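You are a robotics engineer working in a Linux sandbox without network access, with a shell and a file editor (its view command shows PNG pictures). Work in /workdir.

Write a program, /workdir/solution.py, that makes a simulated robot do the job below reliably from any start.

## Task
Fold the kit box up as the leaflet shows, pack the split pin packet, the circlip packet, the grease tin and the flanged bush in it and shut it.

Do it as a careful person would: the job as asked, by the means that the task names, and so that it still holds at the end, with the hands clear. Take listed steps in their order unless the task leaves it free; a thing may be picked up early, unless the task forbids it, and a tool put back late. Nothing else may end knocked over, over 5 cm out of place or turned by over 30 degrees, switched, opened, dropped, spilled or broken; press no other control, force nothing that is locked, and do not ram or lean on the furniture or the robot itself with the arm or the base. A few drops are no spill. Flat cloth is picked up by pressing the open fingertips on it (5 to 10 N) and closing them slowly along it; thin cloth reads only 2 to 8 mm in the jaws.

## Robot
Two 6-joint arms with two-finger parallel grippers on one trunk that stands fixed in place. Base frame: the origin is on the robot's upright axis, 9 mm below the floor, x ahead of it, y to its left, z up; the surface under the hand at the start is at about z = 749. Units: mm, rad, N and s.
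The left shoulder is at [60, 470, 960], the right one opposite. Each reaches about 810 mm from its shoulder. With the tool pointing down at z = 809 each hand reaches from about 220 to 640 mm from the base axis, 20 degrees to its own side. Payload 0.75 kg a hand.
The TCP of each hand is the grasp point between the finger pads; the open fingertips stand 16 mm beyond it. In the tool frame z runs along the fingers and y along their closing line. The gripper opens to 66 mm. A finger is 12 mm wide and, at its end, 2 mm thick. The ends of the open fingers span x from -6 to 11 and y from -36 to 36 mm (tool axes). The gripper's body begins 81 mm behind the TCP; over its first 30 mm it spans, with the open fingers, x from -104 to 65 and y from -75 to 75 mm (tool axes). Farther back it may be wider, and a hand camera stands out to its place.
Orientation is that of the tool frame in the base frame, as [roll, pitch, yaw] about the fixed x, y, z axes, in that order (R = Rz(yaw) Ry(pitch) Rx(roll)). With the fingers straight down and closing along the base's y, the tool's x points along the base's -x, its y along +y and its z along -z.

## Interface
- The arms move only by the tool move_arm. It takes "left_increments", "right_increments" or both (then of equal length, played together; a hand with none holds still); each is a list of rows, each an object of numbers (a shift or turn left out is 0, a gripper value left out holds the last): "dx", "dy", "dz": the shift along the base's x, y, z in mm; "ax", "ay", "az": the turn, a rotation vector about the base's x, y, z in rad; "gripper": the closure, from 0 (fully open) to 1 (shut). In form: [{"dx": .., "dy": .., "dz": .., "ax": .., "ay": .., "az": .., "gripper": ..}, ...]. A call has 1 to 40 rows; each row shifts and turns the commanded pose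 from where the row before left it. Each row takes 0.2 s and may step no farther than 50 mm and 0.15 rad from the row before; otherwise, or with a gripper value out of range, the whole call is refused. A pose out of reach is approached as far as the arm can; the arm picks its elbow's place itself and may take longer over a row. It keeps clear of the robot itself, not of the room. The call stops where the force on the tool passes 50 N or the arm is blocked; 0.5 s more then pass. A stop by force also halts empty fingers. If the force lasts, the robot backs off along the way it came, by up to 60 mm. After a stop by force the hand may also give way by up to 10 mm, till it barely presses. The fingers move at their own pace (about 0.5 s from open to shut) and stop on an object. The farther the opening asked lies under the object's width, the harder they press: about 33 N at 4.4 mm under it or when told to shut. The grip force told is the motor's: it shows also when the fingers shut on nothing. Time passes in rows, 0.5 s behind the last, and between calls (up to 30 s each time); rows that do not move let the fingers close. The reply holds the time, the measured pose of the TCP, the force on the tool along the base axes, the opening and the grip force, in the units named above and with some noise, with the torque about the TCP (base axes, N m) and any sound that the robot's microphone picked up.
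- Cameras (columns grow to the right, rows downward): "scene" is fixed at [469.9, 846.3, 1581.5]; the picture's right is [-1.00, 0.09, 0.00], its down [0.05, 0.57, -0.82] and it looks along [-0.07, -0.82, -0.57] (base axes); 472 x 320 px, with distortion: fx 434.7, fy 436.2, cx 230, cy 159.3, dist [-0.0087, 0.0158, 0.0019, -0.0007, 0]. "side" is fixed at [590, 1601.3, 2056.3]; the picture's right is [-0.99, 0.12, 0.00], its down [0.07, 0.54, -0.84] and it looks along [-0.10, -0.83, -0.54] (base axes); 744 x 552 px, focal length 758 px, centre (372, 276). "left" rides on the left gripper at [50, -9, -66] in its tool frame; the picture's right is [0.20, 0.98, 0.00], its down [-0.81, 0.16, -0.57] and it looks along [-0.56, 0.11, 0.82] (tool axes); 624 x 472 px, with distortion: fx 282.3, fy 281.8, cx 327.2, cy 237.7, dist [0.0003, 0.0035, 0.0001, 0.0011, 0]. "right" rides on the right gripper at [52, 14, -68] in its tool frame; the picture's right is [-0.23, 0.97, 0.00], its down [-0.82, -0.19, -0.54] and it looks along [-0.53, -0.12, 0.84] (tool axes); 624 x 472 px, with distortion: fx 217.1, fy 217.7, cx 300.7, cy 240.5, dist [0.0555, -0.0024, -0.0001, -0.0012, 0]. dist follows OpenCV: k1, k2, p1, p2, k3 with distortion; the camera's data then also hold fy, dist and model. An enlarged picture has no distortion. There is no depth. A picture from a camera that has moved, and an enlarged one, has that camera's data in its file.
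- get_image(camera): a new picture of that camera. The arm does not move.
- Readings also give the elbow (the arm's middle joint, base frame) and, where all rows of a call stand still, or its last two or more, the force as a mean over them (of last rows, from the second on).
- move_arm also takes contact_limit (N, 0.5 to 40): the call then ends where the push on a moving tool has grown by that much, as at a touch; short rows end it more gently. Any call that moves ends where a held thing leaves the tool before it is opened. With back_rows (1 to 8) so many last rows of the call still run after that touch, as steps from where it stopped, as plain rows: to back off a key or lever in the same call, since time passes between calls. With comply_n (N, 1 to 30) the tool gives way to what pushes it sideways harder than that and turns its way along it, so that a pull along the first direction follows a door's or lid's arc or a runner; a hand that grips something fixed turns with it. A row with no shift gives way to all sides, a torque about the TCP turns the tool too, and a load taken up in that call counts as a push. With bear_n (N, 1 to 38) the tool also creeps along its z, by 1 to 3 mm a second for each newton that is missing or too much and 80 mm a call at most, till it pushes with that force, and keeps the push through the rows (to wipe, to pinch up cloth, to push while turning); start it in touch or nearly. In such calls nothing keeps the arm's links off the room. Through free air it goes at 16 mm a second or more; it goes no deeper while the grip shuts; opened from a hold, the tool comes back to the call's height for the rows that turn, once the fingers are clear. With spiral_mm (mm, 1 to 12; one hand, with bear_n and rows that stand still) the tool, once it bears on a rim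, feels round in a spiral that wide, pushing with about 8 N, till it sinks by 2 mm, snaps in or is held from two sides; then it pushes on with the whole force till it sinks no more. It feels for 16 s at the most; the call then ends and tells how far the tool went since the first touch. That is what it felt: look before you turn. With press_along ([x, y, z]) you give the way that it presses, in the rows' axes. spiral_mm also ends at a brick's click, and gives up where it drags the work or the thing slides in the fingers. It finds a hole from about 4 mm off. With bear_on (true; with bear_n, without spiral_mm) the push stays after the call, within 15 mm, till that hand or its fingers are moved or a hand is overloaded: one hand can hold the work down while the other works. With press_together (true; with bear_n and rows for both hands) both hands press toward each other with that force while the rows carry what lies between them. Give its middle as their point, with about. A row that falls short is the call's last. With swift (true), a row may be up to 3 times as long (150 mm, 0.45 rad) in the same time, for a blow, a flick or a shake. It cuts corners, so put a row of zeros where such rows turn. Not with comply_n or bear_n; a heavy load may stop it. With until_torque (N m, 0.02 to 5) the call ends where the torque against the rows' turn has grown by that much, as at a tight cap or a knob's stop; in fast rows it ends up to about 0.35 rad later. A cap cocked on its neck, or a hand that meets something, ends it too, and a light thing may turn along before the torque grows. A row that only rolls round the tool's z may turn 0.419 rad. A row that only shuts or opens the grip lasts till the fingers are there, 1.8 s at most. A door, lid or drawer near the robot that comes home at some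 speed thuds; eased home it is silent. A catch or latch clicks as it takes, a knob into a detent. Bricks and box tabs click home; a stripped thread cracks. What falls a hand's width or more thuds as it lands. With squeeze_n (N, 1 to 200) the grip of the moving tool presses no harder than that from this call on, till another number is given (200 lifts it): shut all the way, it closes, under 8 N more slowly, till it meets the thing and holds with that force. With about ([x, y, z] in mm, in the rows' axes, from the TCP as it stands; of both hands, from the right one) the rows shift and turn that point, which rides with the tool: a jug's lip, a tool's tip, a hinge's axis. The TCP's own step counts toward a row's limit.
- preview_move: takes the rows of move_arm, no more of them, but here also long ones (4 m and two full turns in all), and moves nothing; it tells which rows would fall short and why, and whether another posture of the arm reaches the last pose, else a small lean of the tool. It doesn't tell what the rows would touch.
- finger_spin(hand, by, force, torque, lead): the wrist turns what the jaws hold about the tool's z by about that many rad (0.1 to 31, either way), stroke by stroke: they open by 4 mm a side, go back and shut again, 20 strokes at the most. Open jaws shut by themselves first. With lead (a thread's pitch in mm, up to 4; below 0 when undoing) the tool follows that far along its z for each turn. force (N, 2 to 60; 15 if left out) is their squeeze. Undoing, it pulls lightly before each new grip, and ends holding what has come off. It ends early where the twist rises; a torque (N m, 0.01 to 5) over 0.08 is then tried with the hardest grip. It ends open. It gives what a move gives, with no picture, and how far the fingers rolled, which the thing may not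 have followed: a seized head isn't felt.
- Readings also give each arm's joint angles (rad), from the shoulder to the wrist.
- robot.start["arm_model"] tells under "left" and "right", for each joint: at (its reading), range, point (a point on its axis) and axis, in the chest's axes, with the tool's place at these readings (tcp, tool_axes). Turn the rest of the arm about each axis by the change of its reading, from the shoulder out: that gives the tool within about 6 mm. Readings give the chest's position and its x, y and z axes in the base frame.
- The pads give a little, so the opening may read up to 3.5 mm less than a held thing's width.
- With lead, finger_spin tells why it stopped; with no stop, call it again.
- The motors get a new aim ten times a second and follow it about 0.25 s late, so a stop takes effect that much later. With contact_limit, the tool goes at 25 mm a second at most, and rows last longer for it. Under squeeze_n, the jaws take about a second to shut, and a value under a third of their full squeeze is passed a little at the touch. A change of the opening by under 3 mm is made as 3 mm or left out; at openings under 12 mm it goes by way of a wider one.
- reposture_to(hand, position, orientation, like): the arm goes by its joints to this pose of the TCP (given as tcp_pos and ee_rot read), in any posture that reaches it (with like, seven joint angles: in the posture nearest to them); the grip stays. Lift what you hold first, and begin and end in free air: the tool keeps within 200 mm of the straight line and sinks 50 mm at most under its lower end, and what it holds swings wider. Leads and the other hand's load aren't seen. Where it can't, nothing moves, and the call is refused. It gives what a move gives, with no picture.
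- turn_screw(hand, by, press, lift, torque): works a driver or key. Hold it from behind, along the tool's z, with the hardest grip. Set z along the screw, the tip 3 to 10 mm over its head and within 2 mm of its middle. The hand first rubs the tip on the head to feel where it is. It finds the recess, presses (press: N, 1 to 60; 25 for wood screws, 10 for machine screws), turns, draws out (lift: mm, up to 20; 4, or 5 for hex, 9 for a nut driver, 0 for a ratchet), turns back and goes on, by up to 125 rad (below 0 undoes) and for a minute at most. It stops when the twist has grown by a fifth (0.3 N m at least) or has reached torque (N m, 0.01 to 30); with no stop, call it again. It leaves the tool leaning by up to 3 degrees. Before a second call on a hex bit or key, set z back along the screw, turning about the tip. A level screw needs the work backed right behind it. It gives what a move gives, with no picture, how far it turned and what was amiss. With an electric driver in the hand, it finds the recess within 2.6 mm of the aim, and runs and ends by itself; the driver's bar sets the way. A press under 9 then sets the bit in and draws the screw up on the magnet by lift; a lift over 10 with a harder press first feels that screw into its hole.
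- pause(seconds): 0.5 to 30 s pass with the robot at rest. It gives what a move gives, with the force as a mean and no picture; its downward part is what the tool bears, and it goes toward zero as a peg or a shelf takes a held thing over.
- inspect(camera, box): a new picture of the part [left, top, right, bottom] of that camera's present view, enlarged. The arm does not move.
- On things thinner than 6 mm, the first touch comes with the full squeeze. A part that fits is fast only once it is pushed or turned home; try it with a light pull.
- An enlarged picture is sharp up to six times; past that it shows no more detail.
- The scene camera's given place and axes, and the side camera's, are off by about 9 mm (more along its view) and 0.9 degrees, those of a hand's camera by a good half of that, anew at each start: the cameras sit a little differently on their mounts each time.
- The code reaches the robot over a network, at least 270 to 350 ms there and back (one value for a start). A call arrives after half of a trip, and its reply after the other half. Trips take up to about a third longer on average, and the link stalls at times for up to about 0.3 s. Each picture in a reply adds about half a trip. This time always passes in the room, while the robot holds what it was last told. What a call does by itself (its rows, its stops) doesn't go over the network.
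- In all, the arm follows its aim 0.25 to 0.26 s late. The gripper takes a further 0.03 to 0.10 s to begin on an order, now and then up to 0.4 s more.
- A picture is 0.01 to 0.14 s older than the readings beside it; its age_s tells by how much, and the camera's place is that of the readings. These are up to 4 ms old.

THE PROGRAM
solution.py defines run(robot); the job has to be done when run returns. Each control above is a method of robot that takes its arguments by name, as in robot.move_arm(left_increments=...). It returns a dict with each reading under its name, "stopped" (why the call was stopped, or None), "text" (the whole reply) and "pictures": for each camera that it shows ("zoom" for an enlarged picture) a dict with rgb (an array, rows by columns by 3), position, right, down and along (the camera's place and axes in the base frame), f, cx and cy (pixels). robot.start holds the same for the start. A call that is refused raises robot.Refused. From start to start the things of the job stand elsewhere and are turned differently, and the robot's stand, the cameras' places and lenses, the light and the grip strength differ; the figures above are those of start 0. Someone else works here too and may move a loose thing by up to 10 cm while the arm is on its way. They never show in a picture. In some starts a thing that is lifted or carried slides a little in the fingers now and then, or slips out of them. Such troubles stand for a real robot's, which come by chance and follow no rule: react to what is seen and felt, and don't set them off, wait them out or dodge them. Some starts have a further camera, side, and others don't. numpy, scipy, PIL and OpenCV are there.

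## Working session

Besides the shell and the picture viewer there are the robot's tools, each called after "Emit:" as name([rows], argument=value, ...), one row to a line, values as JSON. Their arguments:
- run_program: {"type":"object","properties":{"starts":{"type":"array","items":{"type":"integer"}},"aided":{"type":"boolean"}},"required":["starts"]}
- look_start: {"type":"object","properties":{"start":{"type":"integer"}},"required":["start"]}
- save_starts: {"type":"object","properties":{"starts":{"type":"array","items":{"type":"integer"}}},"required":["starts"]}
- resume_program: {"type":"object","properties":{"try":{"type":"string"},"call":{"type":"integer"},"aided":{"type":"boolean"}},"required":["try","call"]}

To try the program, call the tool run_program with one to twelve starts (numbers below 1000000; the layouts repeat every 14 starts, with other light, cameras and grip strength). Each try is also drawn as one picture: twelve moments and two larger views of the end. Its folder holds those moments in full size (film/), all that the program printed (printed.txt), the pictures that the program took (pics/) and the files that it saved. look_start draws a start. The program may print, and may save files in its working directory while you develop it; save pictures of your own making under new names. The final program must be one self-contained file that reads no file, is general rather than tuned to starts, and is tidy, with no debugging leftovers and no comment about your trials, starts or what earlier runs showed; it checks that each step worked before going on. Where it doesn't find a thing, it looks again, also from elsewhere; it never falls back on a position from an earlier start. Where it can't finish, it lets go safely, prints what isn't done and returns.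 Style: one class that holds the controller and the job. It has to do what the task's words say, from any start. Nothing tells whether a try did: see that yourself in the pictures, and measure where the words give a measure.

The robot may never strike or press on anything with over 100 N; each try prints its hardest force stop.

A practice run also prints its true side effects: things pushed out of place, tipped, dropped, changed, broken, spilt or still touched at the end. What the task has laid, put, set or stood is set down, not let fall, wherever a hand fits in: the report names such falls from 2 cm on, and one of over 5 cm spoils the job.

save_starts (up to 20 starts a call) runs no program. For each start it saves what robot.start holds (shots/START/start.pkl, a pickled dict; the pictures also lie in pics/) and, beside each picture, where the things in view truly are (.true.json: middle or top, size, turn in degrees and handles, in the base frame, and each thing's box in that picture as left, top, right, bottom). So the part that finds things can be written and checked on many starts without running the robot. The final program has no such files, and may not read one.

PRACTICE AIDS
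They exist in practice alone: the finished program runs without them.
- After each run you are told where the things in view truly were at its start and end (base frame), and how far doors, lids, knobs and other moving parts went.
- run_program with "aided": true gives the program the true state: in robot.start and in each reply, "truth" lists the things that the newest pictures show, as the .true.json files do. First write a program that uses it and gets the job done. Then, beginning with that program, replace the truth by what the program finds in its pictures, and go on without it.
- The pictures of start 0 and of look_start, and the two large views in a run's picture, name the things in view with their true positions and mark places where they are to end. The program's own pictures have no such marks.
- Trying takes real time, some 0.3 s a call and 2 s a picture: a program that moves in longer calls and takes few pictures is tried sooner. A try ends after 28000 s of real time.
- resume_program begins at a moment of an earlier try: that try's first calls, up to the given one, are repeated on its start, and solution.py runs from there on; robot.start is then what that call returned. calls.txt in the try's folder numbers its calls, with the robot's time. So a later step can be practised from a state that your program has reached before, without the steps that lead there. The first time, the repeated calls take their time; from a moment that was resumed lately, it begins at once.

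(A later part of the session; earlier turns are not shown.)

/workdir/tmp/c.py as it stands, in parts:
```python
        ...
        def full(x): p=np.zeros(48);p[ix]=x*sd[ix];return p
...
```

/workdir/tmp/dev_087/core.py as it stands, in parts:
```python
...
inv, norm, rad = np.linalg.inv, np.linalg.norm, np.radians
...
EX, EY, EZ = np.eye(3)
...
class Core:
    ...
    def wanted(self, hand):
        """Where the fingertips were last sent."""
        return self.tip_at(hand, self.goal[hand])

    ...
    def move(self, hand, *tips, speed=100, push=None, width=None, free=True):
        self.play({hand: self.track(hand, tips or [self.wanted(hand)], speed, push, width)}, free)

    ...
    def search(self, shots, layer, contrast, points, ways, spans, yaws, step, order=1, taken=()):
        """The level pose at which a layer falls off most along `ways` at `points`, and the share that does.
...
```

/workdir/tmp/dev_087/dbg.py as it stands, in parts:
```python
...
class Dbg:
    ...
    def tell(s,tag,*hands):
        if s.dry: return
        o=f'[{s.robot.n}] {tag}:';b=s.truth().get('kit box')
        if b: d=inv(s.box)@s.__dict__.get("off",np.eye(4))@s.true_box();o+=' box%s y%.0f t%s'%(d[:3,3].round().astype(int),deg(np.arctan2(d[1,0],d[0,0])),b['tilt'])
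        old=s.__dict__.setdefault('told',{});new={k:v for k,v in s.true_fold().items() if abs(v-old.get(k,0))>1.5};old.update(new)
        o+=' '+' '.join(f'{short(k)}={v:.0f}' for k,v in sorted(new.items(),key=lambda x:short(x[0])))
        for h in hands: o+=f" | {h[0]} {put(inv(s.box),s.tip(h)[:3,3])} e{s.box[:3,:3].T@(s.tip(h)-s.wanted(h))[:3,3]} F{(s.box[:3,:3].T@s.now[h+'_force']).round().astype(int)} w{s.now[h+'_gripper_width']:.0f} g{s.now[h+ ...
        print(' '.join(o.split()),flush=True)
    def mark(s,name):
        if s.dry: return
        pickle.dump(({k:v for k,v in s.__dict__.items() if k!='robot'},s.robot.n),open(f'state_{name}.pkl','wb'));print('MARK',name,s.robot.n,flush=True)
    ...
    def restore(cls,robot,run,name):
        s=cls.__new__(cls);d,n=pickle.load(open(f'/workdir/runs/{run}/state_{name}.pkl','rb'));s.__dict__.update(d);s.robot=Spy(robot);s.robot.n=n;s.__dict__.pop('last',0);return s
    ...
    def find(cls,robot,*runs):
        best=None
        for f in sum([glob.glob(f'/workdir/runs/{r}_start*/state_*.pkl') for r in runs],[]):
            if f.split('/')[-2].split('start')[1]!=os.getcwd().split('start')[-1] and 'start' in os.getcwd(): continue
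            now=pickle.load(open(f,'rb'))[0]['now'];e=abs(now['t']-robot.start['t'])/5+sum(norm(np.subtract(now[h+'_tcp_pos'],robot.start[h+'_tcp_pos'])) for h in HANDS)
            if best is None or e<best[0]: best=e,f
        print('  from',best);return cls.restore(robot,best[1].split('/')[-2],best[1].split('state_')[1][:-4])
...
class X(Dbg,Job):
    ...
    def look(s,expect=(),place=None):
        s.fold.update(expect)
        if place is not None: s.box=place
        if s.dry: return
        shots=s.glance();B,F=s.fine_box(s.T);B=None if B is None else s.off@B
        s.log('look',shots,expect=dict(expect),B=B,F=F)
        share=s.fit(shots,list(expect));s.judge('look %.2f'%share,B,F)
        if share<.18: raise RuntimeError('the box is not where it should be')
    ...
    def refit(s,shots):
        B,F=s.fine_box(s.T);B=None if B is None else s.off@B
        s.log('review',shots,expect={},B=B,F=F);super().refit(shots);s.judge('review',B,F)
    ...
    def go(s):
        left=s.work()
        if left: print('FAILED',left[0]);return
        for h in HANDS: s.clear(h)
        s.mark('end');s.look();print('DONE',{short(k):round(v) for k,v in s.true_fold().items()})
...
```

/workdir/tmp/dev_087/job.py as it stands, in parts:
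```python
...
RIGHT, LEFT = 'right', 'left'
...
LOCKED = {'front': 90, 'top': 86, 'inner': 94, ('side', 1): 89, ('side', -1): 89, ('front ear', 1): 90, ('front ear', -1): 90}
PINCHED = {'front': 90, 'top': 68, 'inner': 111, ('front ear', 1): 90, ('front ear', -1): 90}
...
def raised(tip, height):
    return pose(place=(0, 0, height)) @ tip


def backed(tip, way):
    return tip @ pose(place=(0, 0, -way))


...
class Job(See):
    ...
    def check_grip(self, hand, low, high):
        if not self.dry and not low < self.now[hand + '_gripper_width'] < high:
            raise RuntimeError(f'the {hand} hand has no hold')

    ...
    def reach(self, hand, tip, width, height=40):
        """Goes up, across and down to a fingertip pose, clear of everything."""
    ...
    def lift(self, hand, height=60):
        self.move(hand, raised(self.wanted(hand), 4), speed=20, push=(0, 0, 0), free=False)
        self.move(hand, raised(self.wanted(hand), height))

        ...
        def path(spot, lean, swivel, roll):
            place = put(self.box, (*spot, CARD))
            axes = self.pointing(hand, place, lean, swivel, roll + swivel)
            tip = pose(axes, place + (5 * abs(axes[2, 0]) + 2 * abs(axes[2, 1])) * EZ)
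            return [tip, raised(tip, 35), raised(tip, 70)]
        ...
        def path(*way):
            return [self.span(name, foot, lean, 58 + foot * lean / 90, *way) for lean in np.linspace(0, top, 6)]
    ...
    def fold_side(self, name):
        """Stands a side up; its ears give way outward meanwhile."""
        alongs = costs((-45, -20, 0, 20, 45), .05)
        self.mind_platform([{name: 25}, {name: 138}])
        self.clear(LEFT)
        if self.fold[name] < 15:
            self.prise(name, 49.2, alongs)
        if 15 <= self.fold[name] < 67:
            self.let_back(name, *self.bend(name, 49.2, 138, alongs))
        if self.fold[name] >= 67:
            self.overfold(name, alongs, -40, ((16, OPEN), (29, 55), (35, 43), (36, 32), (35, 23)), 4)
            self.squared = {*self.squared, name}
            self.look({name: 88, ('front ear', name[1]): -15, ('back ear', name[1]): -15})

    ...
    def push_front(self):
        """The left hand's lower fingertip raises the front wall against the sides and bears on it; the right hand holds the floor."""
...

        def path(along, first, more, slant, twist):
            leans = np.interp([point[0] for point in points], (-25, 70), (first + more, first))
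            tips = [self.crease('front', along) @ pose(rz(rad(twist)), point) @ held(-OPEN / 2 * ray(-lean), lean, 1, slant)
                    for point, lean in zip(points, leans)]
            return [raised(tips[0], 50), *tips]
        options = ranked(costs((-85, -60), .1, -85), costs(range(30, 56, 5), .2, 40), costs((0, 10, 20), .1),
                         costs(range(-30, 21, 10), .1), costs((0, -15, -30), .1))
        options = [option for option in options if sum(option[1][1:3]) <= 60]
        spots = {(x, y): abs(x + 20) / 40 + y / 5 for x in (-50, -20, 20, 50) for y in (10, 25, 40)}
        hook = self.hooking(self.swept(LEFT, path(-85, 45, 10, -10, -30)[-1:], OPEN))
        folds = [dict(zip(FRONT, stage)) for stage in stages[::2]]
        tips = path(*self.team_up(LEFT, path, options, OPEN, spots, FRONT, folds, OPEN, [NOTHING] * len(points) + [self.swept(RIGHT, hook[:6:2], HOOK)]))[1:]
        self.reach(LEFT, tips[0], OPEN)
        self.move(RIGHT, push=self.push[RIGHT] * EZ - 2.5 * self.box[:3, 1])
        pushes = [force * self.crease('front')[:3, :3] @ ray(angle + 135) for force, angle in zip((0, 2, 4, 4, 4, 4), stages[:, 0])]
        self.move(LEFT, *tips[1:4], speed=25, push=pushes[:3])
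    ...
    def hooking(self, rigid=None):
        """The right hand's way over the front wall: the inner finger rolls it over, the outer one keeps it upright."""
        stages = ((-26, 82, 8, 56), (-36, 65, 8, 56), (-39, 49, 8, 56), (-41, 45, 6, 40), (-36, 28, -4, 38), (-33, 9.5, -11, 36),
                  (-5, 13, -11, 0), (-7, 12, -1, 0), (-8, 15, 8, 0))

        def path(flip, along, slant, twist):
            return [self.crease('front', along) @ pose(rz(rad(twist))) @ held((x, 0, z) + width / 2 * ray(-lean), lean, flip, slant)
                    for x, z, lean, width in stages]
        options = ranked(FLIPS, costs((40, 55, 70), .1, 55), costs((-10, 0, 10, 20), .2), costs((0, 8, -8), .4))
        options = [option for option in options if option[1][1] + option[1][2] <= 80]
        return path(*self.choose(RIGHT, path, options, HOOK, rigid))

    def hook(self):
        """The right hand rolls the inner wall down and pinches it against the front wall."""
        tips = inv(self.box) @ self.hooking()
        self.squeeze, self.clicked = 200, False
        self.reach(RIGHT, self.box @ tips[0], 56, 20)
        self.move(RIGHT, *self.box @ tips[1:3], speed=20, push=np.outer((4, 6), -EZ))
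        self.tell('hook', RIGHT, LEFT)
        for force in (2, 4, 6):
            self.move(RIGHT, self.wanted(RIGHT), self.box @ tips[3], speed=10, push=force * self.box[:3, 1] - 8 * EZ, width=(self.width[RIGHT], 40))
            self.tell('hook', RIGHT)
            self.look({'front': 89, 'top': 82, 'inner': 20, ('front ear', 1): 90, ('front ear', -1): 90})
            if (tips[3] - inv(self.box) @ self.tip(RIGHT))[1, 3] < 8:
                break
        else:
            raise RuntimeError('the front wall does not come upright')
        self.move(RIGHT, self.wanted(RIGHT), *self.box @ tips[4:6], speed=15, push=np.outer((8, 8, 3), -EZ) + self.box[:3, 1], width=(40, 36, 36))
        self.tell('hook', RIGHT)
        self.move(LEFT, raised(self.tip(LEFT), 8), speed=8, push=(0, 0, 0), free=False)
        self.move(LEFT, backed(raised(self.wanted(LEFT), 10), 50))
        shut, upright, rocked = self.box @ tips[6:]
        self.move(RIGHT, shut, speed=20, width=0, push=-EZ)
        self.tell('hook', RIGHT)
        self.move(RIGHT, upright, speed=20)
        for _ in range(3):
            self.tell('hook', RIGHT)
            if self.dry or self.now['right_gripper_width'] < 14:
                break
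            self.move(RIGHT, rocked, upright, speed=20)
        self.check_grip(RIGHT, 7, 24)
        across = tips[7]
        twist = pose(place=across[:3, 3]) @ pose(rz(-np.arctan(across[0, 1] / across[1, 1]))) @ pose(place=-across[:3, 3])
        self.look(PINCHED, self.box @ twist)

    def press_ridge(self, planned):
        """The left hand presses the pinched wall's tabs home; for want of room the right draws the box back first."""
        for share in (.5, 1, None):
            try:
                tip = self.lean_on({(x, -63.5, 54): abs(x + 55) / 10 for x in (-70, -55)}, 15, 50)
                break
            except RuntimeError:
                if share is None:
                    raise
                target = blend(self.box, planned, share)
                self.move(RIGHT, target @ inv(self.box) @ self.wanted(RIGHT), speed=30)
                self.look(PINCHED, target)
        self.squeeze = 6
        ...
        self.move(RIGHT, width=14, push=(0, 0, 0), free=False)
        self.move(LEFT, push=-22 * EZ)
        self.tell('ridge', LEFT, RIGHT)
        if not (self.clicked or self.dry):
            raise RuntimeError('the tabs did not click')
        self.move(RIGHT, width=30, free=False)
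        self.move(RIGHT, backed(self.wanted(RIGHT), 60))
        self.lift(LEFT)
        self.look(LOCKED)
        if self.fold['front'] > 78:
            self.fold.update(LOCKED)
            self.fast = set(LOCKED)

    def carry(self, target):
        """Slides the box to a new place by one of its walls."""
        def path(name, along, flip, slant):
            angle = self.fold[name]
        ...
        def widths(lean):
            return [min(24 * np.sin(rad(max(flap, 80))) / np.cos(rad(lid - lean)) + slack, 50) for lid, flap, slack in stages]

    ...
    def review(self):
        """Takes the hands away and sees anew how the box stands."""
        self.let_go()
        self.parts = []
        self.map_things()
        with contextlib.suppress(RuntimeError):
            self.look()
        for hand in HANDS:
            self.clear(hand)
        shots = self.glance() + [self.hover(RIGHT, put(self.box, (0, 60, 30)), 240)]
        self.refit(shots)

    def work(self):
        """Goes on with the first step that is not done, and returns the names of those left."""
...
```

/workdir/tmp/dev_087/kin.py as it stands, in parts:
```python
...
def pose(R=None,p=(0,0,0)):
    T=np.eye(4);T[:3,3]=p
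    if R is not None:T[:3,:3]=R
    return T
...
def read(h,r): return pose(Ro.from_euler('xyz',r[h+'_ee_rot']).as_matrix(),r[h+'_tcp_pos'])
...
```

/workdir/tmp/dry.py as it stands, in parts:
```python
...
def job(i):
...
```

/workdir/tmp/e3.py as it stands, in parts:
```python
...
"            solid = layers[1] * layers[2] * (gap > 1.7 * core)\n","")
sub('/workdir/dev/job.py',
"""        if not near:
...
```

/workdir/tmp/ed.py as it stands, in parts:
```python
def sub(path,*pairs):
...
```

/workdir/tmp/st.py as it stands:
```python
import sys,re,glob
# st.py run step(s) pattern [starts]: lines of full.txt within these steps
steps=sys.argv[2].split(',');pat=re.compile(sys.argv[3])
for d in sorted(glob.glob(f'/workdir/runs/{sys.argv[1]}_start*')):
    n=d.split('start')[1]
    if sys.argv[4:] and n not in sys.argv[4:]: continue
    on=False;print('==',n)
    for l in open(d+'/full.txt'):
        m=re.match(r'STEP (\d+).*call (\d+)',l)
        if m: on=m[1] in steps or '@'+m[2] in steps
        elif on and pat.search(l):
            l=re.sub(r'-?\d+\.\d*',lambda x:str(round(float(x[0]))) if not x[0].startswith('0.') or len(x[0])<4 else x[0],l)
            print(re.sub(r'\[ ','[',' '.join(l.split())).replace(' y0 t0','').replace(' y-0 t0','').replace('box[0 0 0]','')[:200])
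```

```bash
cd /workdir; cat > tmp/lk3.py <<'E'
import sys,re,glob
for r in sys.argv[1:]:
  for d in sorted(glob.glob(f'/workdir/runs/{r}_start*')):
    try: L=open(d+'/full.txt').read()
    except: continue
    m=re.search(r'STEP \d+ lock.*?(?=STEP|\Z)',L,re.S)
    if not m: continue
    t=m[0]
    ch=re.findall(r'choose l (\(-\d+, .*?\)) \w* ?(-?\d+)',t)
    best=max(ch,key=lambda c:int(c[1])) if ch else ''
    fr=[re.search(r'\| l .*? e(\[.*?\]) F(\[.*?\])',l) for l in t.splitlines() if '] front:' in l]
    f=' '.join('e'+','.join(str(round(float(v))) for v in x[1][1:-1].split()) for x in fr[1:4])+' F'+','.join(fr[1][2][1:-1].split()) if len(fr)>1 else ''
    w=[re.search(r'\| r .*? w(\d+) g(\d+)',l) for l in t.splitlines() if '] hook:' in l]
    print(r,d.split('start')[1],best,f,' '.join(f'w{x[1]}g{x[2]}' for x in w[3:]),'CLICK' if 'click,' in t else '')
E
python tmp/lk3.py 081 082 085 087
```

```text
081 154 ('(-85, 40, 0, -10, -30)', '10') e0,1,5 e0,1,6 F-1,-5,9 w8g34 CLICK
081 156 ('(-85, 45, 0, -10, 0)', '10') e-2,3,7 e-2,1,5 F0,-4,11 w8g19 CLICK
081 157 ('(-85, 40, 10, -20, 0)', '9') e0,0,7 F0,-4,10 w8g25 CLICK
081 158 ('(-85, 40, 10, -20, 0)', '9') e0,1,6 F0,-4,11 w8g22 CLICK
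081 160 ('(-85, 40, 10, -20, -15)', '8') e-3,1,4 e-3,0,2 e-3,0,3 F-2,-4,10 w8g24 CLICK
081 161 ('(-85, 30, 0, -30, -30)', '2') e8,-12,-3 F-2,-6,6  
081 163 ('(-85, 45, 0, -20, 0)', '10') e0,2,7 e0,1,7 F1,-5,10 w8g29 CLICK
081 164 ('(-85, 40, 10, 0, -30)', '6') e0,0,4 e-1,-1,2 e-1,-2,1 F-1,-5,11 w9g17 CLICK
081 165 ('(-60, 35, 20, 0, -15)', '3') e-1,1,6 e-1,0,7 F2,-5,10  
081 167 ('(-85, 30, 20, -10, -30)', '5') e-5,4,5 F-4,-4,12  
082 169 ('(-85, 40, 10, -30, 0)', '8') e0,2,6 e0,1,6 e0,1,5 F0,-4,11 w11g24 w8g19 CLICK
082 173 ('(-85, 45, 10, -20, -15)', '9') e-1,1,4 F1,-4,11  
082 175 ('(-85, 35, 0, -30, -30)', '4') e5,-13,-12 e2,-14,-22 F-3,-8,3  
082 176 ('(-85, 40, 20, -10, -15)', '8') e-2,1,5 e-2,0,6 F0,-5,11 w11g33 w8g33 CLICK
082 177 ('(-85, 40, 0, -20, 0)', '10') e1,1,5 e2,0,5 e2,0,5 F0,-5,12 w41g0 
082 178 ('(-85, 35, 20, -10, -30)', '6') e-5,4,6 e-5,3,5 F-2,-4,10 w10g21 w9g18 CLICK
082 179 ('(-85, 40, 20, 0, -30)', '-2') e0,0,5 F3,-6,10  
082 180 ('(-85, 50, 10, -20, 0)', '8') e0,1,6 e0,0,7 F2,-4,11 w11g33 w8g27 CLICK
082 181 ('(-85, 30, 20, -10, -30)', '5') e-3,5,6 F-3,-4,11 w9g32 w8g30 CLICK
082 189 ('(-85, 40, 20, -10, -15)', '2') e-1,2,8 e-1,0,5 e-1,2,6 F0,-4,11  
082 193 ('(-85, 30, 20, 0, 0)', '-1') e-1,3,7 e-1,2,8 F0,0,9 w39g0 
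082 195 ('(-85, 30, 20, -10, -30)', '7') e-3,3,5 F-4,-4,12 w41g0 
085 161 ('(-85, 30, 10, -30, -30)', '4') e8,-7,5 e3,-6,-4 e4,-6,-4 F-2,-9,11 w10g23 w8g20 CLICK
085 165 ('(-85, 40, 20, 10, 0)', '1') e-1,1,5 e0,0,1 e0,0,1 F3,-10,13 w11g30 w8g22 CLICK
085 168 ('(-85, 35, 0, -30, 0)', '10') e2,-1,7 e0,-2,-1 e0,-2,0 F-2,-13,14 w10g31 w8g24 CLICK
085 171 ('(-85, 35, 20, -20, 0)', '8') e-3,1,5 e1,0,-1 e1,0,-1 F0,-9,12 w12g24 w8g25 CLICK
085 173 ('(-85, 45, 10, -20, -15)', '9') e0,0,4 e1,-1,-1 e1,-2,-1 F1,-10,12 w24g29 w8g33 CLICK
085 177 ('(-85, 45, 10, -20, 0)', '8') e1,0,4 e1,-2,0 e1,-2,0 F-1,-12,12 w11g31 w8g25 CLICK
085 180 ('(-85, 45, 10, -20, 0)', '7') e-2,0,6 e0,-2,-2 e0,-2,-1 F-1,-14,15 w11g33 w8g27 CLICK
085 193 ('(-85, 30, 20, 0, 0)', '-1') e-1,0,5 e0,-1,0 e0,0,0 F2,-10,12 w11g29 w8g22 CLICK
085 195 ('(-85, 30, 20, -10, -30)', '7') e-3,3,6 e0,0,0 e0,0,0 F-6,-9,11 w10g31 w8g26 CLICK
087 167 ('(-85, 30, 10, -30, -15)', '6') e-6,5,6 e0,-3,-1 e0,-2,-1 F-10,-11,16 w10g30 w8g23 CLICK
087 197 ('(-85, 45, 10, -20, -15)', '9') e0,0,6 e0,-2,-1 e0,-2,-1 F-4,-13,12 w10g30 w8g22 CLICK
087 199 ('(-85, 45, 10, -20, 0)', '8') e-2,2,7 e0,-1,0 e0,-1,0 F1,-4,9 w11g33 w8g26 CLICK
087 201 ('(-85, 45, 10, -30, 0)', '7') e0,-1,4 e0,-2,-1 e1,-2,-1 F1,-15,13 w11g28 w8g28 CLICK
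087 203 ('(-85, 30, 10, -30, -30)', '5') e-9,1,6 e-6,1,-6 e-10,1,-10 F-18,-21,20  
087 205 ('(-85, 45, 10, -30, 0)', '7') e-1,-1,4 e1,0,-1 e1,0,-1 F1,-22,16 w27g17 w22g16 w20g16 w20g20 
087 206 ('(-85, 30, 10, -20, 0)', '7') e-1,2,5 e0,-2,0 e0,-2,0 F0,-4,9 w10g29 w8g22 CLICK
087 207 ('(-85, 30, 20, 0, 0)', '-1') e-4,0,7 e0,-1,0 e0,-1,0 F2,-11,11 w11g33 w8g26 CLICK
087 208 ('(-85, 45, 10, -20, 0)', '8') e-3,3,4 e0,0,-1 e1,0,-1 F0,-3,9 w11g26 w8g26 CLICK
087 210 ('(-85, 35, 10, -20, -15)', '11') e0,0,5 e0,-2,-1 e0,-2,-1 F-6,-17,15 w20g25 w8g33 CLICK
```

```bash
cd /workdir; sed -n '/def fit/,$p' dev/see.py
```

```text
    def fit(self, shots, changed):
        """The box's place and folds from pictures, where the creases named may be far from their guess."""
        moving = set(changed)
        for name in CREASES:
            if PANELS[name][0] in moving:
                moving.add(name)
        skip, start = [k for k, name in enumerate(PANELS) if name in moving], (self.box, self.fold)
        for reach, step in ((24, 4), (126, 7)):
            self.box, self.fold = start
            self.locate(shots, skip, reach, step)
            self.refine(shots, dict.fromkeys(CREASES, .5), (6, 3))
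            for shot in shots:
                shot['tint'] = self.tint(shot)
            for name in sorted(changed, key=CREASES.index) + [name for name in CREASES if name not in self.fast]:
                guess, rate = start[1][name], .12 if name in changed else .3
                angles = {self.fold[name], *np.arange(0, max(guess + 25, 30 * (name in changed)), 5 if name in changed else 8.)}
                self.fold = max(({**self.fold, name: angle} for angle in angles),
                                key=lambda fold: self.evidence(shots, fold) - rate * min(abs(fold[name] - guess), 30)
                                - 4 * (name not in changed and fold[name] != self.fold[name]))
            loose = [name for name in CREASES if name in changed or abs(self.fold[name] - start[1][name]) > 3]
            share = self.refine(shots, {name: 8 if name in loose else 1 for name in CREASES}, (5, 3, 2))
            if share > .35:
                break
        self.fold = {name: start[1][name] if name in self.fast else angle * (angle > 3.5 or start[1][name] < 0)
                     for name, angle in self.fold.items()}
        return share

    def refit(self, shots):
        """As fit, for a box that may have sprung into any of its usual shapes."""
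        share = self.fit(shots, ())
        for names, shapes in SHAPES.items():
            if names[0] not in self.fast:
                self.fold = max([self.fold] + [{**self.fold, **dict(zip(names, shape))} for shape in shapes],
                                key=lambda fold: self.evidence(shots, fold))
                share = self.fit(shots, names)
        if share < .2:
            raise RuntimeError('the box is not to be made out')

    def glance(self):
        middle = put(self.box, (0, 50, 25))
        shots = [self.shoot(camera, middle, 240) for camera in self.fixed]
        for hand in HANDS:
            if not shots or unit(put(inv(self.tip(hand) @ inv(TIP) @ self.mount[hand]), middle))[2] > .3 and norm((self.tip(hand)[:3, 3] - middle)[:2]) < 330:
                shots.append(self.shoot(hand))
        return shots

    def look(self, expect=(), place=None):
        """Brings the box's place and folds up to date, from what is expected and what the cameras show."""
        self.fold.update(expect)
        self.box = self.box if place is None else place
        if not self.dry and self.fit(self.glance(), list(expect)) < .18:
            raise RuntimeError('the box is not where it should be')
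```

```bash
cd /workdir
cat > tmp/e1.py <<'E'
from ed import sub
sub('/workdir/dev/job.py',
"(36, 32), (35, 23)), 4)", "(36, 32), (35, 24), (26, 21)), 4)",
"if sum(option[1][1:3]) <= 60]", "if sum(option[1][1:3]) <= 60 and sum(option[1][3:]) >= -45]",
"""        self.look(LOCKED)
        if self.fold['front'] > 78:
            self.fold.update(LOCKED)
            self.fast = set(LOCKED)
""",
"""        self.look(LOCKED)
        self.check_lock()

    def check_lock(self):
        if self.clicked and self.fold['front'] > 78:
            self.fold.update(LOCKED)
            self.fast = {*self.fast, *LOCKED}
""",
"""        self.refit(shots)
""","""        self.refit(shots)
        self.check_lock()
""",
"self.squeeze, self.clicked = 200, False","self.squeeze, self.clicked = 200, self.dry",
"""        shut, upright, rocked = self.box @ tips[6:]
""","""        self.hooked = tips  # dev
        self.mark('hooked')
        shut, upright, rocked = self.box @ tips[6:]
""")
E
cd tmp; python e1.py; cat dry.py; FROM=7 TO=8 timeout 560 python dry.py 2>&1 | cut -c1-220 | tail -40
```

```text
from map import *
LAY=pickle.load(open('/workdir/tmp/layouts.pkl','rb'))
f=lambda P:'(%d,%d,%d)'%(*P[:2,3],round(deg(heading(P))))
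def setup(i):
    l=LAY[i];s=fresh(0,0,0,{});s.box,s.tray,s.leaflet=l['box'],l['tray'],l['leaflet']
    yaw=np.angle(sum(np.exp(1j*heading(x)) for x in(s.box,s.tray,s.leaflet)))
    s.edge=pose(rz(yaw),put(s.box,(0,-178,0)));s.map_things();s.packed={}
    s.parts=sorted([dict(frame=pose(rz(rad(w+90)),(*c[:2],s.box[2,3]+3.5)),sides=np.sort(z[:2]),round=k>1,where='tray') for k,(c,w,z) in enumerate(l['parts'])],key=lambda p:(not p['round'],norm(p['frame'][:2,3])));return s
FROM=int(os.environ.get('FROM',0));TO=int(os.environ.get('TO',99))
def job(i):
    s=setup(i);t=time.time();o=f'{i} {f(s.box)}:';steps=s.steps()
    if FROM: s.fold.update({6:F2,7:{**F2,'top':38,'inner':2},8:F3,11:{**F3,('wing',1):102,('wing',-1):102,'back':38,'lid':6,'flap':45},15:{**F3,('wing',1):102,('wing',-1):102,'back':float(os.environ.get('BACK',38)),'lid':float(os.environ.get('LID',6)),'flap':45}}[FROM])
    for k,st in list(enumerate(steps))[FROM:TO]:
        target=s.best_place(steps[k:]);tag=''.join(w[0] for w in st[0].replace('fold the ','').replace(' the','').split())
        try:
            if s.apart(target,s.box)>=12:
                o+=' ->%s%s'%(f(target),'[%d]'%(len(s.tried)-1))+('!%d'%c if (c:=max(s.crowding(np.array([blend(s.box,target,a) for a in(.25,.5,.75,1)]),0)))>0 else '');s.relocate(target)
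            s.spare=18;st[1](s);o+=' %s%d'%(tag[:3].rstrip('1234'),s.spare)
            if tag[0]=='p':
                h,a,b,w,_,k=s.ferry(s.parts[0],HANDS);o+=h[0];p=s.parts.pop(0);s.packed[k]=dict(p,frame=pose(place=(*put(inv(s.box),b[:3,3])[:2],3)));s.map_things()
        except RuntimeError as e: o+=f' {tag} FAIL {e}';break
    return o+' %ds'%(time.time()-t)
if __name__=='__main__':
    with Pool(2) as p:
        for o in p.imap(job,[int(a) for a in sys.argv[1:]] or range(14)): print(o,flush=True)
0 (269,-138,-136): ->(458,-236,-105)[1]!41 lfw8 5s
1 (300,-205,-140): ->(458,-248,-95)[2]!18 lfw5 19s
2 (290,-85,-145): ->(398,-164,-170)[1]!16 lfw6 21s
3 (308,-150,-95): ->(458,-92,-85)[2] lfw3 25s
4 (301,-158,-121): ->(458,-200,-85)[3]!17 lfw4 34s
5 (402,-77,-121): lfw9 3s
6 (302,-199,-142): ->(458,-248,-95)[2]!15 lfw5 16s
7 (355,-266,-106): ->(374,-236,-115)[6] lfw1 50s
8 (341,-181,-128): ->(386,-188,-155)[1]!1 lfw7 24s
9 (357,-153,-129): ->(362,-128,-155)[1] lfw9 4s
10 (372,-288,-97): ->(422,-248,-100)[3] lfw5 41s
11 (343,-208,-101): ->(374,-200,-115)[6]!1 lfw1 47s
12 (314,-124,-106): ->(446,-128,-170)[1]!12 lfw5 20s
13 (362,-285,-101): ->(386,-260,-115)[2] lfw7 27s
```

```bash
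cd /workdir; cat > tmp/e1.py <<'E'
from ed import sub
sub('/workdir/dev/job.py',
"(-5, 13, -11, 0), (-7, 12, -1, 0), (-8, 15, 8, 0))", "(-5, 13, -11, 0), (-7, 12, -1, 0), (-33, 1.5, -11, 36), (-7, 3, -11, 0))",
("""        self.move(RIGHT, *self.box @ tips[1:3], speed=20, push=np.outer((4, 6), -EZ))""","""    def press_ridge("""),
'''        self.move(RIGHT, *self.box @ tips[1:3], speed=20, push=np.outer((4, 6), -EZ))
        self.tell('hook', RIGHT, LEFT)
        for force in (2, 4, 6, 6):
            self.move(RIGHT, self.wanted(RIGHT), self.box @ tips[3], speed=10, push=force * self.box[:3, 1] - 8 * EZ, width=(self.width[RIGHT], 40))
            self.tell('hook', RIGHT)
            self.look({'front': 89, 'top': 82, 'inner': 20, ('front ear', 1): 90, ('front ear', -1): 90})
            _, short, sunk = (tips[3] - inv(self.box) @ self.tip(RIGHT))[:3, 3]
            if short < 8 and sunk > -6:
                break
            if short < 8:
                self.move(RIGHT, raised(self.box @ tips[2], 20), speed=20, push=(0, 0, 0), width=56, free=False)
                self.move(LEFT, pose(place=4 * EZ - 5 * self.box[:3, 1]) @ self.wanted(LEFT), speed=10)
                self.tell('eased', LEFT)
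        else:
            raise RuntimeError('the front wall does not come upright')
        self.move(RIGHT, self.wanted(RIGHT), *self.box @ tips[4:6], speed=15, push=np.outer((8, 8, 3), -EZ) + self.box[:3, 1], width=(40, 36, 36))
        self.tell('hook', RIGHT)
        self.move(LEFT, raised(self.tip(LEFT), 8), speed=8, push=(0, 0, 0), free=False)
        self.move(LEFT, backed(raised(self.wanted(LEFT), 10), 50))
        self.hooked = tips  # dev
        self.mark('hooked')
        return tips[6:]

    def pinch(self, tips, anew=False):
        """Shuts the right hand on the doubled wall; tabs that stick on the floor are pushed at their very foot."""
        shut, upright, *low = self.box @ tips
        self.squeeze = 200
        for count in range(4):
            if count or anew:
                self.move(RIGHT, raised(low[0], 8), speed=20, width=(self.now['right_gripper_width'], 36))
                self.move(RIGHT, low[0], speed=15, push=-4 * EZ)
                self.tell('low', RIGHT)
                self.move(RIGHT, low[1], speed=20, width=0)
                self.tell('low', RIGHT)
            else:
                self.move(RIGHT, shut, speed=20, width=0, push=-EZ)
                self.tell('hook', RIGHT)
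            self.move(RIGHT, upright, speed=20, push=-EZ)
            self.tell('hook', RIGHT)
            if self.dry or self.now['right_gripper_width'] < 11:
                break
        self.check_grip(RIGHT, 7, 18)
        across = tips[1]
        twist = pose(place=across[:3, 3]) @ pose(rz(-np.arctan(across[0, 1] / across[1, 1]))) @ pose(place=-across[:3, 3])
        self.look(PINCHED, self.box @ twist)

    def press_ridge(''')
E
cat tmp/ed.py
```

```text
def sub(path,*pairs):
    t=open(path).read()
    for a,b in zip(pairs[::2],pairs[1::2]):
        if isinstance(a,tuple):
            i=t.index(a[0]);j=t.index(a[1],i+1);t=t[:i]+b+t[j:]
        else:
            assert t.count(a)==1,(t.count(a),a);t=t.replace(a,b)
    open(path,'w').write(t)
```

```bash
cd /workdir; python - <<'E'
t=open('tmp/e1.py').read()
t=t.replace("""    def press_ridge(''')""","""''',
"        tips = inv(self.box) @ self.hooking()\\n        self.squeeze, self.clicked = 200, self.dry\\n","        self.squeeze = 200\\n",
"def hook(self):","def hook(self, tips):",
"        return tips[6:]\\n","",
("        for squeeze in (None, 9, 6):","    def check_lock"),
'''        for force in (20, 26, 32):
            self.tell('ridge', LEFT, RIGHT)
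            if not self.clicked:
                self.move(RIGHT, push=(14 - force) * EZ)
                self.move(LEFT, tip, push=-force * EZ)
        self.move(RIGHT, width=14, push=(0, 0, 0), free=False)
        self.move(LEFT, push=-22 * EZ)
        self.tell('ridge', LEFT, RIGHT)

    def fold_front(self):
        planned, standing, self.clicked = self.box, self.fold['front'] > 80, self.dry
        if not standing:
            self.push_front()
        tips = inv(self.box) @ self.hooking()
        if standing:
            self.reach(RIGHT, self.box @ tips[5], 36)
        else:
            self.hook(tips)
        self.lock(tips[6:], planned, standing)

    def lock(self, tips, planned, anew):
        for count in range(3):
            self.pinch(tips, anew or count)
            self.press_ridge(planned)
            if self.clicked:
                break
            self.lift(LEFT)
        else:
            raise RuntimeError('the tabs did not click')
        self.move(RIGHT, width=30, free=False)
        self.move(RIGHT, backed(self.wanted(RIGHT), 60))
        self.lift(LEFT)
        self.look(LOCKED)
        self.check_lock()

''',
'''    def fold_front(self):
        planned = self.box
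        self.push_front()
        self.hook()
        self.press_ridge(planned)

''','')""")
open('tmp/e1.py','w').write(t)
E
cd tmp; python e1.py; FROM=7 TO=8 timeout 560 python dry.py 5 9 2>&1 | cut -c1-220 | tail; cat > ../solution.py <<'E'
import sys,os;sys.path[:0]=['/workdir/dev']
from dbg import *
@guarded
def run(robot):
    s=X.find(robot,'087');s.last=8;s.most=2;s.go()
E
```

```text
5 (402,-77,-121): lfw9 3s
9 (357,-153,-129): ->(362,-128,-155)[1] lfw7 22s
```

Emit:
resume_program(try="087_start205", call=325, aided=true)

```text
start 205: the program ran to its end; ended at 928 s after 65 calls; force stops 0; side effects: none; picture: runs/088_start205/film.png
truly, at the start (base frame, mm): kit box middle [357.0, -153.0, 744.0], turned -129.0 degrees; split pin packet middle [605.0, 50.0, 756.0], turned 35.0 degrees; kit box inside top [358.0, -154.0, 746.0], turned -129.0 degrees; circlip packet middle [527.0, -5.0, 756.0], turned -157.0 degrees; grease tin middle [524.0, 129.0, 755.0], turned -94.0 degrees; flanged bush middle [470.0, 72.0, 756.0], turned -56.0 degrees; kit box front wall middle [282.0, -92.0, 744.0], turned to -0.0 degrees (shut 90.0, open 0.0); kit box left front ear middle [360.0, 7.0, 744.0], turned to -0.0 degrees (shut 90.0, open 0.0); kit box wall top middle [260.0, -74.0, 744.0], turned to -0.0 degrees (shut 90.0, open 0.0); kit box right side middle [277.0, -251.0, 744.0], turned to 0.0 degrees (shut 90.0, open 0.0); kit box right front ear middle [202.0, -189.0, 744.0], turned to -0.0 degrees (shut 90.0, open 0.0); kit box inner wall middle [239.0, -57.0, 744.0], turned to -0.0 degrees (shut 90.0, open 0.0); kit box back wall middle [432.0, -213.0, 744.0], turned to -0.0 degrees (shut 90.0, open 0.0); kit box left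 side middle [436.0, -55.0, 744.0], turned to 0.0 degrees (shut 90.0, open 0.0); kit box right back ear middle [352.0, -311.0, 744.0], turned to 0.0 degrees (shut 90.0, open 0.0); kit box left back ear middle [510.0, -115.0, 744.0], turned to 0.0 degrees (shut 90.0, open 0.0)
truly, at the end (base frame, mm): kit box middle [361.0, -217.0, 744.0], turned -149.0 degrees; split pin packet middle [605.0, 50.0, 756.0], turned 35.0 degrees; kit box inside top [362.0, -218.0, 746.0], turned -149.0 degrees; circlip packet middle [527.0, -5.0, 756.0], turned -157.0 degrees; grease tin middle [524.0, 129.0, 755.0], turned -94.0 degrees; flanged bush middle [470.0, 72.0, 756.0], turned -56.0 degrees; kit box right front ear middle [264.0, -196.0, 769.0], turned to 89.6 degrees (shut 90.0, open 0.0); kit box wall top middle [326.0, -158.0, 793.0], turned to 91.3 degrees (shut 90.0, open 0.0); kit box inner wall middle [328.0, -161.0, 769.0], turned to 87.8 degrees (shut 90.0, open 0.0); kit box front wall middle [324.0, -155.0, 769.0], turned to 89.4 degrees (shut 90.0, open 0.0); kit box right side middle [274.0, -270.0, 769.0], turned to 89.3 degrees (shut 90.0, open 0.0); kit box left front ear middle [388.0, -121.0, 769.0], turned to 89.6 degrees (shut 90.0, open 0.0); kit box left side middle [448.0, -164.0, 769.0], turned to 89.3 degrees (shut 90.0, open 0.0); kit box right back ear middle [336.0, -318.0, 769.0], turned to 79.1 degrees (shut 90.0, open 0.0); kit box left back ear middle [463.0, -241.0, 769.0], turned to 79.4 degrees (shut 90.0, open 0.0); kit box back wall middle [411.0, -299.0, 744.0], turned to -0.4 degrees (shut 90.0, open 0.0)
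truly, parts that move: kit box front wall turns from 90 (shut) to 0 (open) degrees: -0 at the start, -0.4 to 91.7 on the way, 89.4 at the end; kit box left front ear turns from 90 (shut) to 0 (open) degrees: -0 at the start, -14.4 to 137.7 on the way, 89.6 at the end; kit box wall top turns from 90 (shut) to 0 (open) degrees: -0 at the start, -0.2 to 98.2 on the way, 91.3 at the end; kit box right side turns from 90 (shut) to 0 (open) degrees: 0 at the start, 0 to 139 on the way, 89.3 at the end; kit box right front ear turns from 90 (shut) to 0 (open) degrees: -0 at the start, -9.3 to 137.8 on the way, 89.6 at the end; kit box inner wall turns from 90 (shut) to 0 (open) degrees: -0 at the start, -0 to 110.5 on the way, 87.8 at the end; kit box back wall turns from 90 (shut) to 0 (open) degrees: -0 at the start, -0.8 to 1.8 on the way, -0.4 at the end; kit box left side turns from 90 (shut) to 0 (open) degrees: 0 at the start, 0 to 141.5 on the way, 89.3 at the end
ERROR SystemError('enough') [('run', 5), ('go', 129), ('work', 1224), ('begin', 127)]
```

```bash
cd /workdir; python tmp/st.py 088 7 '^\[|lock|SOUND|slip|reach|MARK' | cut -c1-200
```

```text
== 205
[340] front: box[1 1 0] front=25 inner=3 top=58 | l [-87 -94 63] e[-2 2 1] F[0 0 -4] w66 g0 | r [23 26 3] e[3 1 0] F[7 5 33] w64 g0
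[341] front: box[1 1 0] Lfe=104 Rfe=105 front=92 inner=5 top=65 | l [-86 -34 88] e[-1 1 4] F[-1 -4 9] w64 g0 | r [23 26 3] e[3 1 0] F[7 5 28] w64 g0
[342] front: box[1 1 0] top=67 | l [-86 -35 87] e[1 0 -1] F[1 3 8] w64 g0 | r [23 26 3] e[3 0 0] F[5 4 30] w65 g0
[347] look 0.63 BAD Lfe 88/103 BAD Rfe 79/104: box[0 1 0]
[347] front: box[0 1 0] | l [-86 -35 87] e[1 0 -1] F[-1 3 8] w64 g0
[350] hook:  Ls=88 Rs=88 inner=17 top=77 | r [57 -60 47] e[2 0 0] F[4 0 13] w57 g1 | l [-87 -38 83] e[0 -3 -5] F[0 1 2] w66 g0
[351] hook:  Lfe=95 Rfe=100 Rs=91 inner=14 top=88 | r [58 -52 42] e[3 -2 -2 ] F[-3 -4 5] w41 g1
[354] look 0.64 BAD Rfe 90/100 BAD inner 21/14: box[-1 0 0]
[355] hook:  Lfe=91 Ls=90 Rfe=91 inner=50 top=98 | r [56 -58 15] e[1 -2 1] F[0 -3 8] w36 g2
MARK hooked 357
[358] hook: box[0 1 0] inner=60 | r [56 -60 15] e[1 6 0] F[9 7 13] w28 g19
[359] hook: box[0 1 0] front=90 inner=62 top=97 | r [56 -60 13] e[1 4 0] F[6 4 11] w24 g19
[361] low:  inner=70 top=90 | r [55 -62 12] e[0 -6 5] F[7 -1 23] w28 g16
[362] low:  Lfe=92 | r [54 -62 11] e[-1 2 6] F[14 5 28] w28 g20
[363] hook: box[-1 0 2] y-0 t1 Lfe=90 Rs=89 inner=76 top=87 | r [54 -63 14] e[-1 1 1 ] F[0 0 -2] w21 g18
[365] low: box[1 1 0] y1 t0 Lfe=91 Ls=89 inner=82 top=81 | r [56 -62 11] e[1 -6 5] F[6 -1 23] w25 g16
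[366] low: box[1 1 0] y1 t0 | r [55 -62 9] e[0 2 5] F[12 6 26] w25 g17
[367] hook: box[2 2 2] y1 t1 Lfe=90 inner=99 top=73 | r [55 -64 14] e[0 1 0 ] F[0 0 -2] w15 g17
[369] low: box[2 4 0] y1 t0 inner=102 top=70 | r [56 -63 10] e[1 -7 4 ] F[3 -4 17] w18 g12
[370] low: box[2 4 0] y1 t0 Lfe=91 | r [55 -63 8] e[0 1 4] F[10 5 25] w18 g20
[371] hook: box[3 6 3] y1 t1 Lfe=90 inner=110 | r [56 -63 12] e[1 1 -1] F[0 0 -2] w8 g20
[374] look 0.50 BAD Rfe 96/90 BAD front 96/90 BAD top 20/70: box[-1 -1 3] y0 t1
[379] ridge: box[-2 -1 3] y0 t2 inner=105 top=75 | l [-65 -50 55] e[-1 0 0] F[0 -5 16] w0 g12 | r [50 -70 13] e[0 1 -1] F[1 2 -5] w9 g7
SOUND 381 heard: click, click
[381] ridge: box[-2 -1 3] y0 t2 inner=100 top=80 | l [-65 -50 55] e[-1 0 -1] F[0 1 21] w0 g12 | r [50 -70 13] e[0 1 -1] F[-2 0 -6] w9 g7
[381] ridge: box[-2 -1 3] y0 t2 | l [-65 -50 55] e[-1 0 -1] F[0 1 21] w0 g12 | r [50 -70 13] e[0 1 -1] F[-2 0 -6] w9 g7
[383] ridge: box[-1 -2 1] y-1 t1 inner=91 top=88 | l [-63 -51 52] e[1 -1 -3 ] F[0 3 26] w0 g13 | r [51 -71 13] e[0 0 -1] F[-1 0 -2] w14 g0
[390] look 0.62 BAD top 59/91 BAD inner 101/88:  inner=88 top=91
```

```bash
cd /workdir; cat > tmp/e1.py <<'E'
from ed import sub
sub('/workdir/dev/job.py',"width=(self.now['right_gripper_width'], 36))","width=36)")
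E
cd tmp; python e1.py; cat > ../solution.py <<'E'
import sys,os;sys.path[:0]=['/workdir/dev']
from dbg import *
@guarded
def run(robot):
    s=X.restore(robot,'088_start205','hooked');print('STEP 7 call 0');s.lock(s.hooked[6:],s.box,False)
E
```

```text
(no output)
```

Emit:
resume_program(try="088_start205", call=357, aided=true)

```text
start 205: the program ran to its end; ended at 968 s after 53 calls; force stops 0; side effects: none; picture: runs/089_start205/film.png
truly, at the start (base frame, mm): kit box middle [357.0, -153.0, 744.0], turned -129.0 degrees; split pin packet middle [605.0, 50.0, 756.0], turned 35.0 degrees; kit box inside top [358.0, -154.0, 746.0], turned -129.0 degrees; circlip packet middle [527.0, -5.0, 756.0], turned -157.0 degrees; grease tin middle [524.0, 129.0, 755.0], turned -94.0 degrees; flanged bush middle [470.0, 72.0, 756.0], turned -56.0 degrees; kit box front wall middle [282.0, -92.0, 744.0], turned to -0.0 degrees (shut 90.0, open 0.0); kit box left front ear middle [360.0, 7.0, 744.0], turned to -0.0 degrees (shut 90.0, open 0.0); kit box wall top middle [260.0, -74.0, 744.0], turned to -0.0 degrees (shut 90.0, open 0.0); kit box right side middle [277.0, -251.0, 744.0], turned to 0.0 degrees (shut 90.0, open 0.0); kit box right front ear middle [202.0, -189.0, 744.0], turned to -0.0 degrees (shut 90.0, open 0.0); kit box inner wall middle [239.0, -57.0, 744.0], turned to -0.0 degrees (shut 90.0, open 0.0); kit box back wall middle [432.0, -213.0, 744.0], turned to -0.0 degrees (shut 90.0, open 0.0); kit box left side middle [436.0, -55.0, 744.0], turned to 0.0 degrees (shut 90.0, open 0.0); kit box right back ear middle [352.0, -311.0, 744.0], turned to 0.0 degrees (shut 90.0, open 0.0); kit box left back ear middle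 [510.0, -115.0, 744.0], turned to 0.0 degrees (shut 90.0, open 0.0)
truly, at the end (base frame, mm): kit box middle [364.0, -220.0, 744.0], turned -149.0 degrees; split pin packet middle [605.0, 50.0, 756.0], turned 35.0 degrees; kit box inside top [365.0, -222.0, 746.0], turned -149.0 degrees; circlip packet middle [527.0, -5.0, 756.0], turned -157.0 degrees; grease tin middle [524.0, 129.0, 755.0], turned -94.0 degrees; flanged bush middle [470.0, 72.0, 756.0], turned -56.0 degrees; kit box right front ear middle [266.0, -199.0, 769.0], turned to 89.6 degrees (shut 90.0, open 0.0); kit box wall top middle [329.0, -162.0, 793.0], turned to 90.5 degrees (shut 90.0, open 0.0); kit box inner wall middle [331.0, -165.0, 769.0], turned to 88.7 degrees (shut 90.0, open 0.0); kit box front wall middle [327.0, -159.0, 769.0], turned to 89.4 degrees (shut 90.0, open 0.0); kit box right side middle [276.0, -273.0, 769.0], turned to 89.3 degrees (shut 90.0, open 0.0); kit box left front ear middle [391.0, -125.0, 769.0], turned to 89.6 degrees (shut 90.0, open 0.0); kit box left side middle [451.0, -168.0, 769.0], turned to 89.3 degrees (shut 90.0, open 0.0); kit box right back ear middle [337.0, -322.0, 769.0], turned to 78.9 degrees (shut 90.0, open 0.0); kit box left back ear middle [465.0, -245.0, 769.0], turned to 79.2 degrees (shut 90.0, open 0.0); kit box back wall middle [413.0, -303.0, 744.0], turned to -0.2 degrees (shut 90.0, open 0.0)
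truly, parts that move: kit box front wall turns from 90 (shut) to 0 (open) degrees: -0 at the start, -0 to 91.7 on the way, 89.4 at the end; kit box left front ear turns from 90 (shut) to 0 (open) degrees: -0 at the start, -0 to 103.9 on the way, 89.6 at the end; kit box wall top turns from 90 (shut) to 0 (open) degrees: -0 at the start, -0 to 98.2 on the way, 90.5 at the end; kit box right side turns from 90 (shut) to 0 (open) degrees: 0 at the start, 0 to 90.8 on the way, 89.3 at the end; kit box right front ear turns from 90 (shut) to 0 (open) degrees: -0 at the start, -0 to 105.4 on the way, 89.6 at the end; kit box inner wall turns from 90 (shut) to 0 (open) degrees: -0 at the start, -0 to 110.4 on the way, 88.7 at the end; kit box back wall turns from 90 (shut) to 0 (open) degrees: -0 at the start, -0.7 to 1.6 on the way, -0.2 at the end; kit box left side turns from 90 (shut) to 0 (open) degrees: 0 at the start, 0 to 90.4 on the way, 89.3 at the end
```

```bash
cd /workdir; python tmp/st.py 089 7 '^\[|lock|SOUND|slip|reach|MARK|ERR' | cut -c1-200
```

```text
== 205
[358] hook: box[0 1 0] inner=60 | r [56 -60 15] e[1 6 0] F[9 6 14] w28 g19
[359] hook: box[0 1 0] front=89 inner=62 top=96 | r [56 -60 14] e[1 4 0] F[4 3 7] w23 g18
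[361] low: box[2 2 0] y1 t0 inner=60 | r [58 -58 7] e[3 -2 0] F[4 1 16] w34 g3
[362] low: box[2 2 0] y1 t0 inner=64 top=94 | r [57 -59 7] e[2 6 2] F[15 8 26] w31 g18
[363] hook: box[0 -1 2] y-0 t1 inner=68 | r [55 -63 13] e[0 2 -1] F[0 0 -1] w23 g16
[365] low: box[2 2 0] y1 t0 top=91 | r [57 -60 7] e[2 -4 1] F[0 -2 10] w35 g0
[366] low: box[2 2 0] y1 t0 inner=70 | r [57 -59 7] e[2 5 2] F[14 8 25] w30 g20
[367] hook: box[1 0 2] y-0 t2 Ls=89 Rs=89 inner=83 top=82 | r [55 -63 13] e[0 1 -1] F[-1 1 -3] w20 g20
[369] low: box[2 4 0] y1 t0 inner=71 | r [57 -56 7] e[2 0 1] F[5 3 17] w37 g2
[370] low: box[1 4 0] y1 t0 inner=81 | r [57 -59 7] e[2 6 2] F[13 8 25] w27 g19
[371] hook: box[2 2 3] y-0 t1 inner=91 top=78 | r [56 -63 12] e[1 1 -1] F[1 0 -3] w18 g17
[374] look 0.66 BAD inner 111/92 BAD top 30/77: box[0 -1 3] y0 t2
[378] ridge: box[0 -1 3] y0 t1 inner=95 top=75 | l [-65 -50 54] e[-1 -1 0] F[0 -7 16] w0 g15 | r [54 -66 13] e[1 1 -1] F[1 1 -5] w17 g6
[380] ridge: box[0 -1 3] y0 t1 | l [-65 -51 54] e[-1 -1 0] F[0 -6 23] w0 g16 | r [54 -65 13] e[1 2 -1] F[-2 0 -6] w17 g7
[382] ridge:  | l [-64 -50 52] e[1 -1 -2] F[0 -5 36] w0 g16 | r [56 -65 11] e[2 2 -2] F[-2 -1 -1] w16 g6
[386] ridge:  | l [-63 -50 52] e[1 -1 -2] F[0 -7 25] w0 g16 | r [56 -65 11] e[2 2 -2] F[1 2 -4] w17 g6
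[390] low: box[-1 2 0] y1 t0 inner=93 | r [56 -57 7] e[1 -1 1] F[1 -2 12] w36 g1
[391] low: box[-1 6 0] y1 t0 inner=99 top=72 | r [57 -60 6] e[2 5 1] F[11 6 21] w20 g20
[392] hook: box[0 6 4] y0 t1 inner=110 top=70 | r [55 -63 12] e[0 1 -2] F[0 0 -3] w9 g20
[395] look 0.55 BAD inner 75/110: box[-1 -2 4] y0 t1
[399] ridge: box[-1 -2 4] y0 t2 inner=106 top=74 | l [-66 -50 56] e[-1 -1 0] F[0 -9 18] w0 g16 | r [54 -70 12] e[0 2 -2] F[0 1 -7] w9 g7
SOUND 401 heard: click, click
[401] ridge: box[-1 -1 4] y0 t2 inner=100 top=80 | l [-66 -50 55] e[-1 0 0] F[0 -2 23] w0 g16 | r [55 -70 12] e[1 2 -1] F[-1 0 -7] w9 g7
[401] ridge: box[-1 -1 4] y0 t2 | l [-66 -50 55] e[-1 0 0] F[0 -2 23] w0 g16 | r [55 -70 12] e[1 2 -1] F[-1 0 -7] w9 g7
[403] ridge: box[-1 -1 1] y0 t1 inner=90 top=89 | l [-64 -50 52] e[1 -1 -3] F[1 3 25] w0 g16 | r [54 -71 13 ] e[0 1 0] F[-1 0 -2] w14 g0
[410] look 0.56 BAD inner 37/89 BAD front 100/89: box[-1 0 0]
```

```bash
cd /workdir; cat > tmp/e1.py <<'E'
from ed import sub
sub('/workdir/dev/job.py',
"(-5, 13, -11, 0), (-7, 12, -1, 0), (-33, 1.5, -11, 36), (-7, 3, -11, 0))","(-5, 13, -11, 0), (-7, 12, -1, 0), (-10, 7.5, -11, 0), (-9, 15, 5, 0))",
("    def pinch(","        self.check_grip(RIGHT, 7, 18)"),
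'''    def pinch(self, tips, anew):
        """Shuts the right hand on the doubled wall; tabs that stick on the floor are eased by a low grip and a lift."""
        shut, upright, low, high = self.box @ tips
        self.squeeze = 200
        for count in range(6):
            if count or anew:
                self.move(RIGHT, low, speed=20, push=-2 * EZ, width=self.now['right_gripper_width'] + 7)
                self.tell('low', RIGHT)
                self.move(RIGHT, width=0)
                self.tell('low', RIGHT)
                self.move(RIGHT, high, speed=12, push=(0, 0, 0), free=False)
                self.tell('high', RIGHT)
            else:
                self.move(RIGHT, shut, speed=20, width=0, push=-EZ)
                self.tell('hook', RIGHT)
            self.move(RIGHT, upright, speed=20, push=-EZ)
            self.tell('hook', RIGHT)
            if self.dry or self.now['right_gripper_width'] < 10:
                break
''')
E
cd tmp; python e1.py
```

```text
(no output)
```

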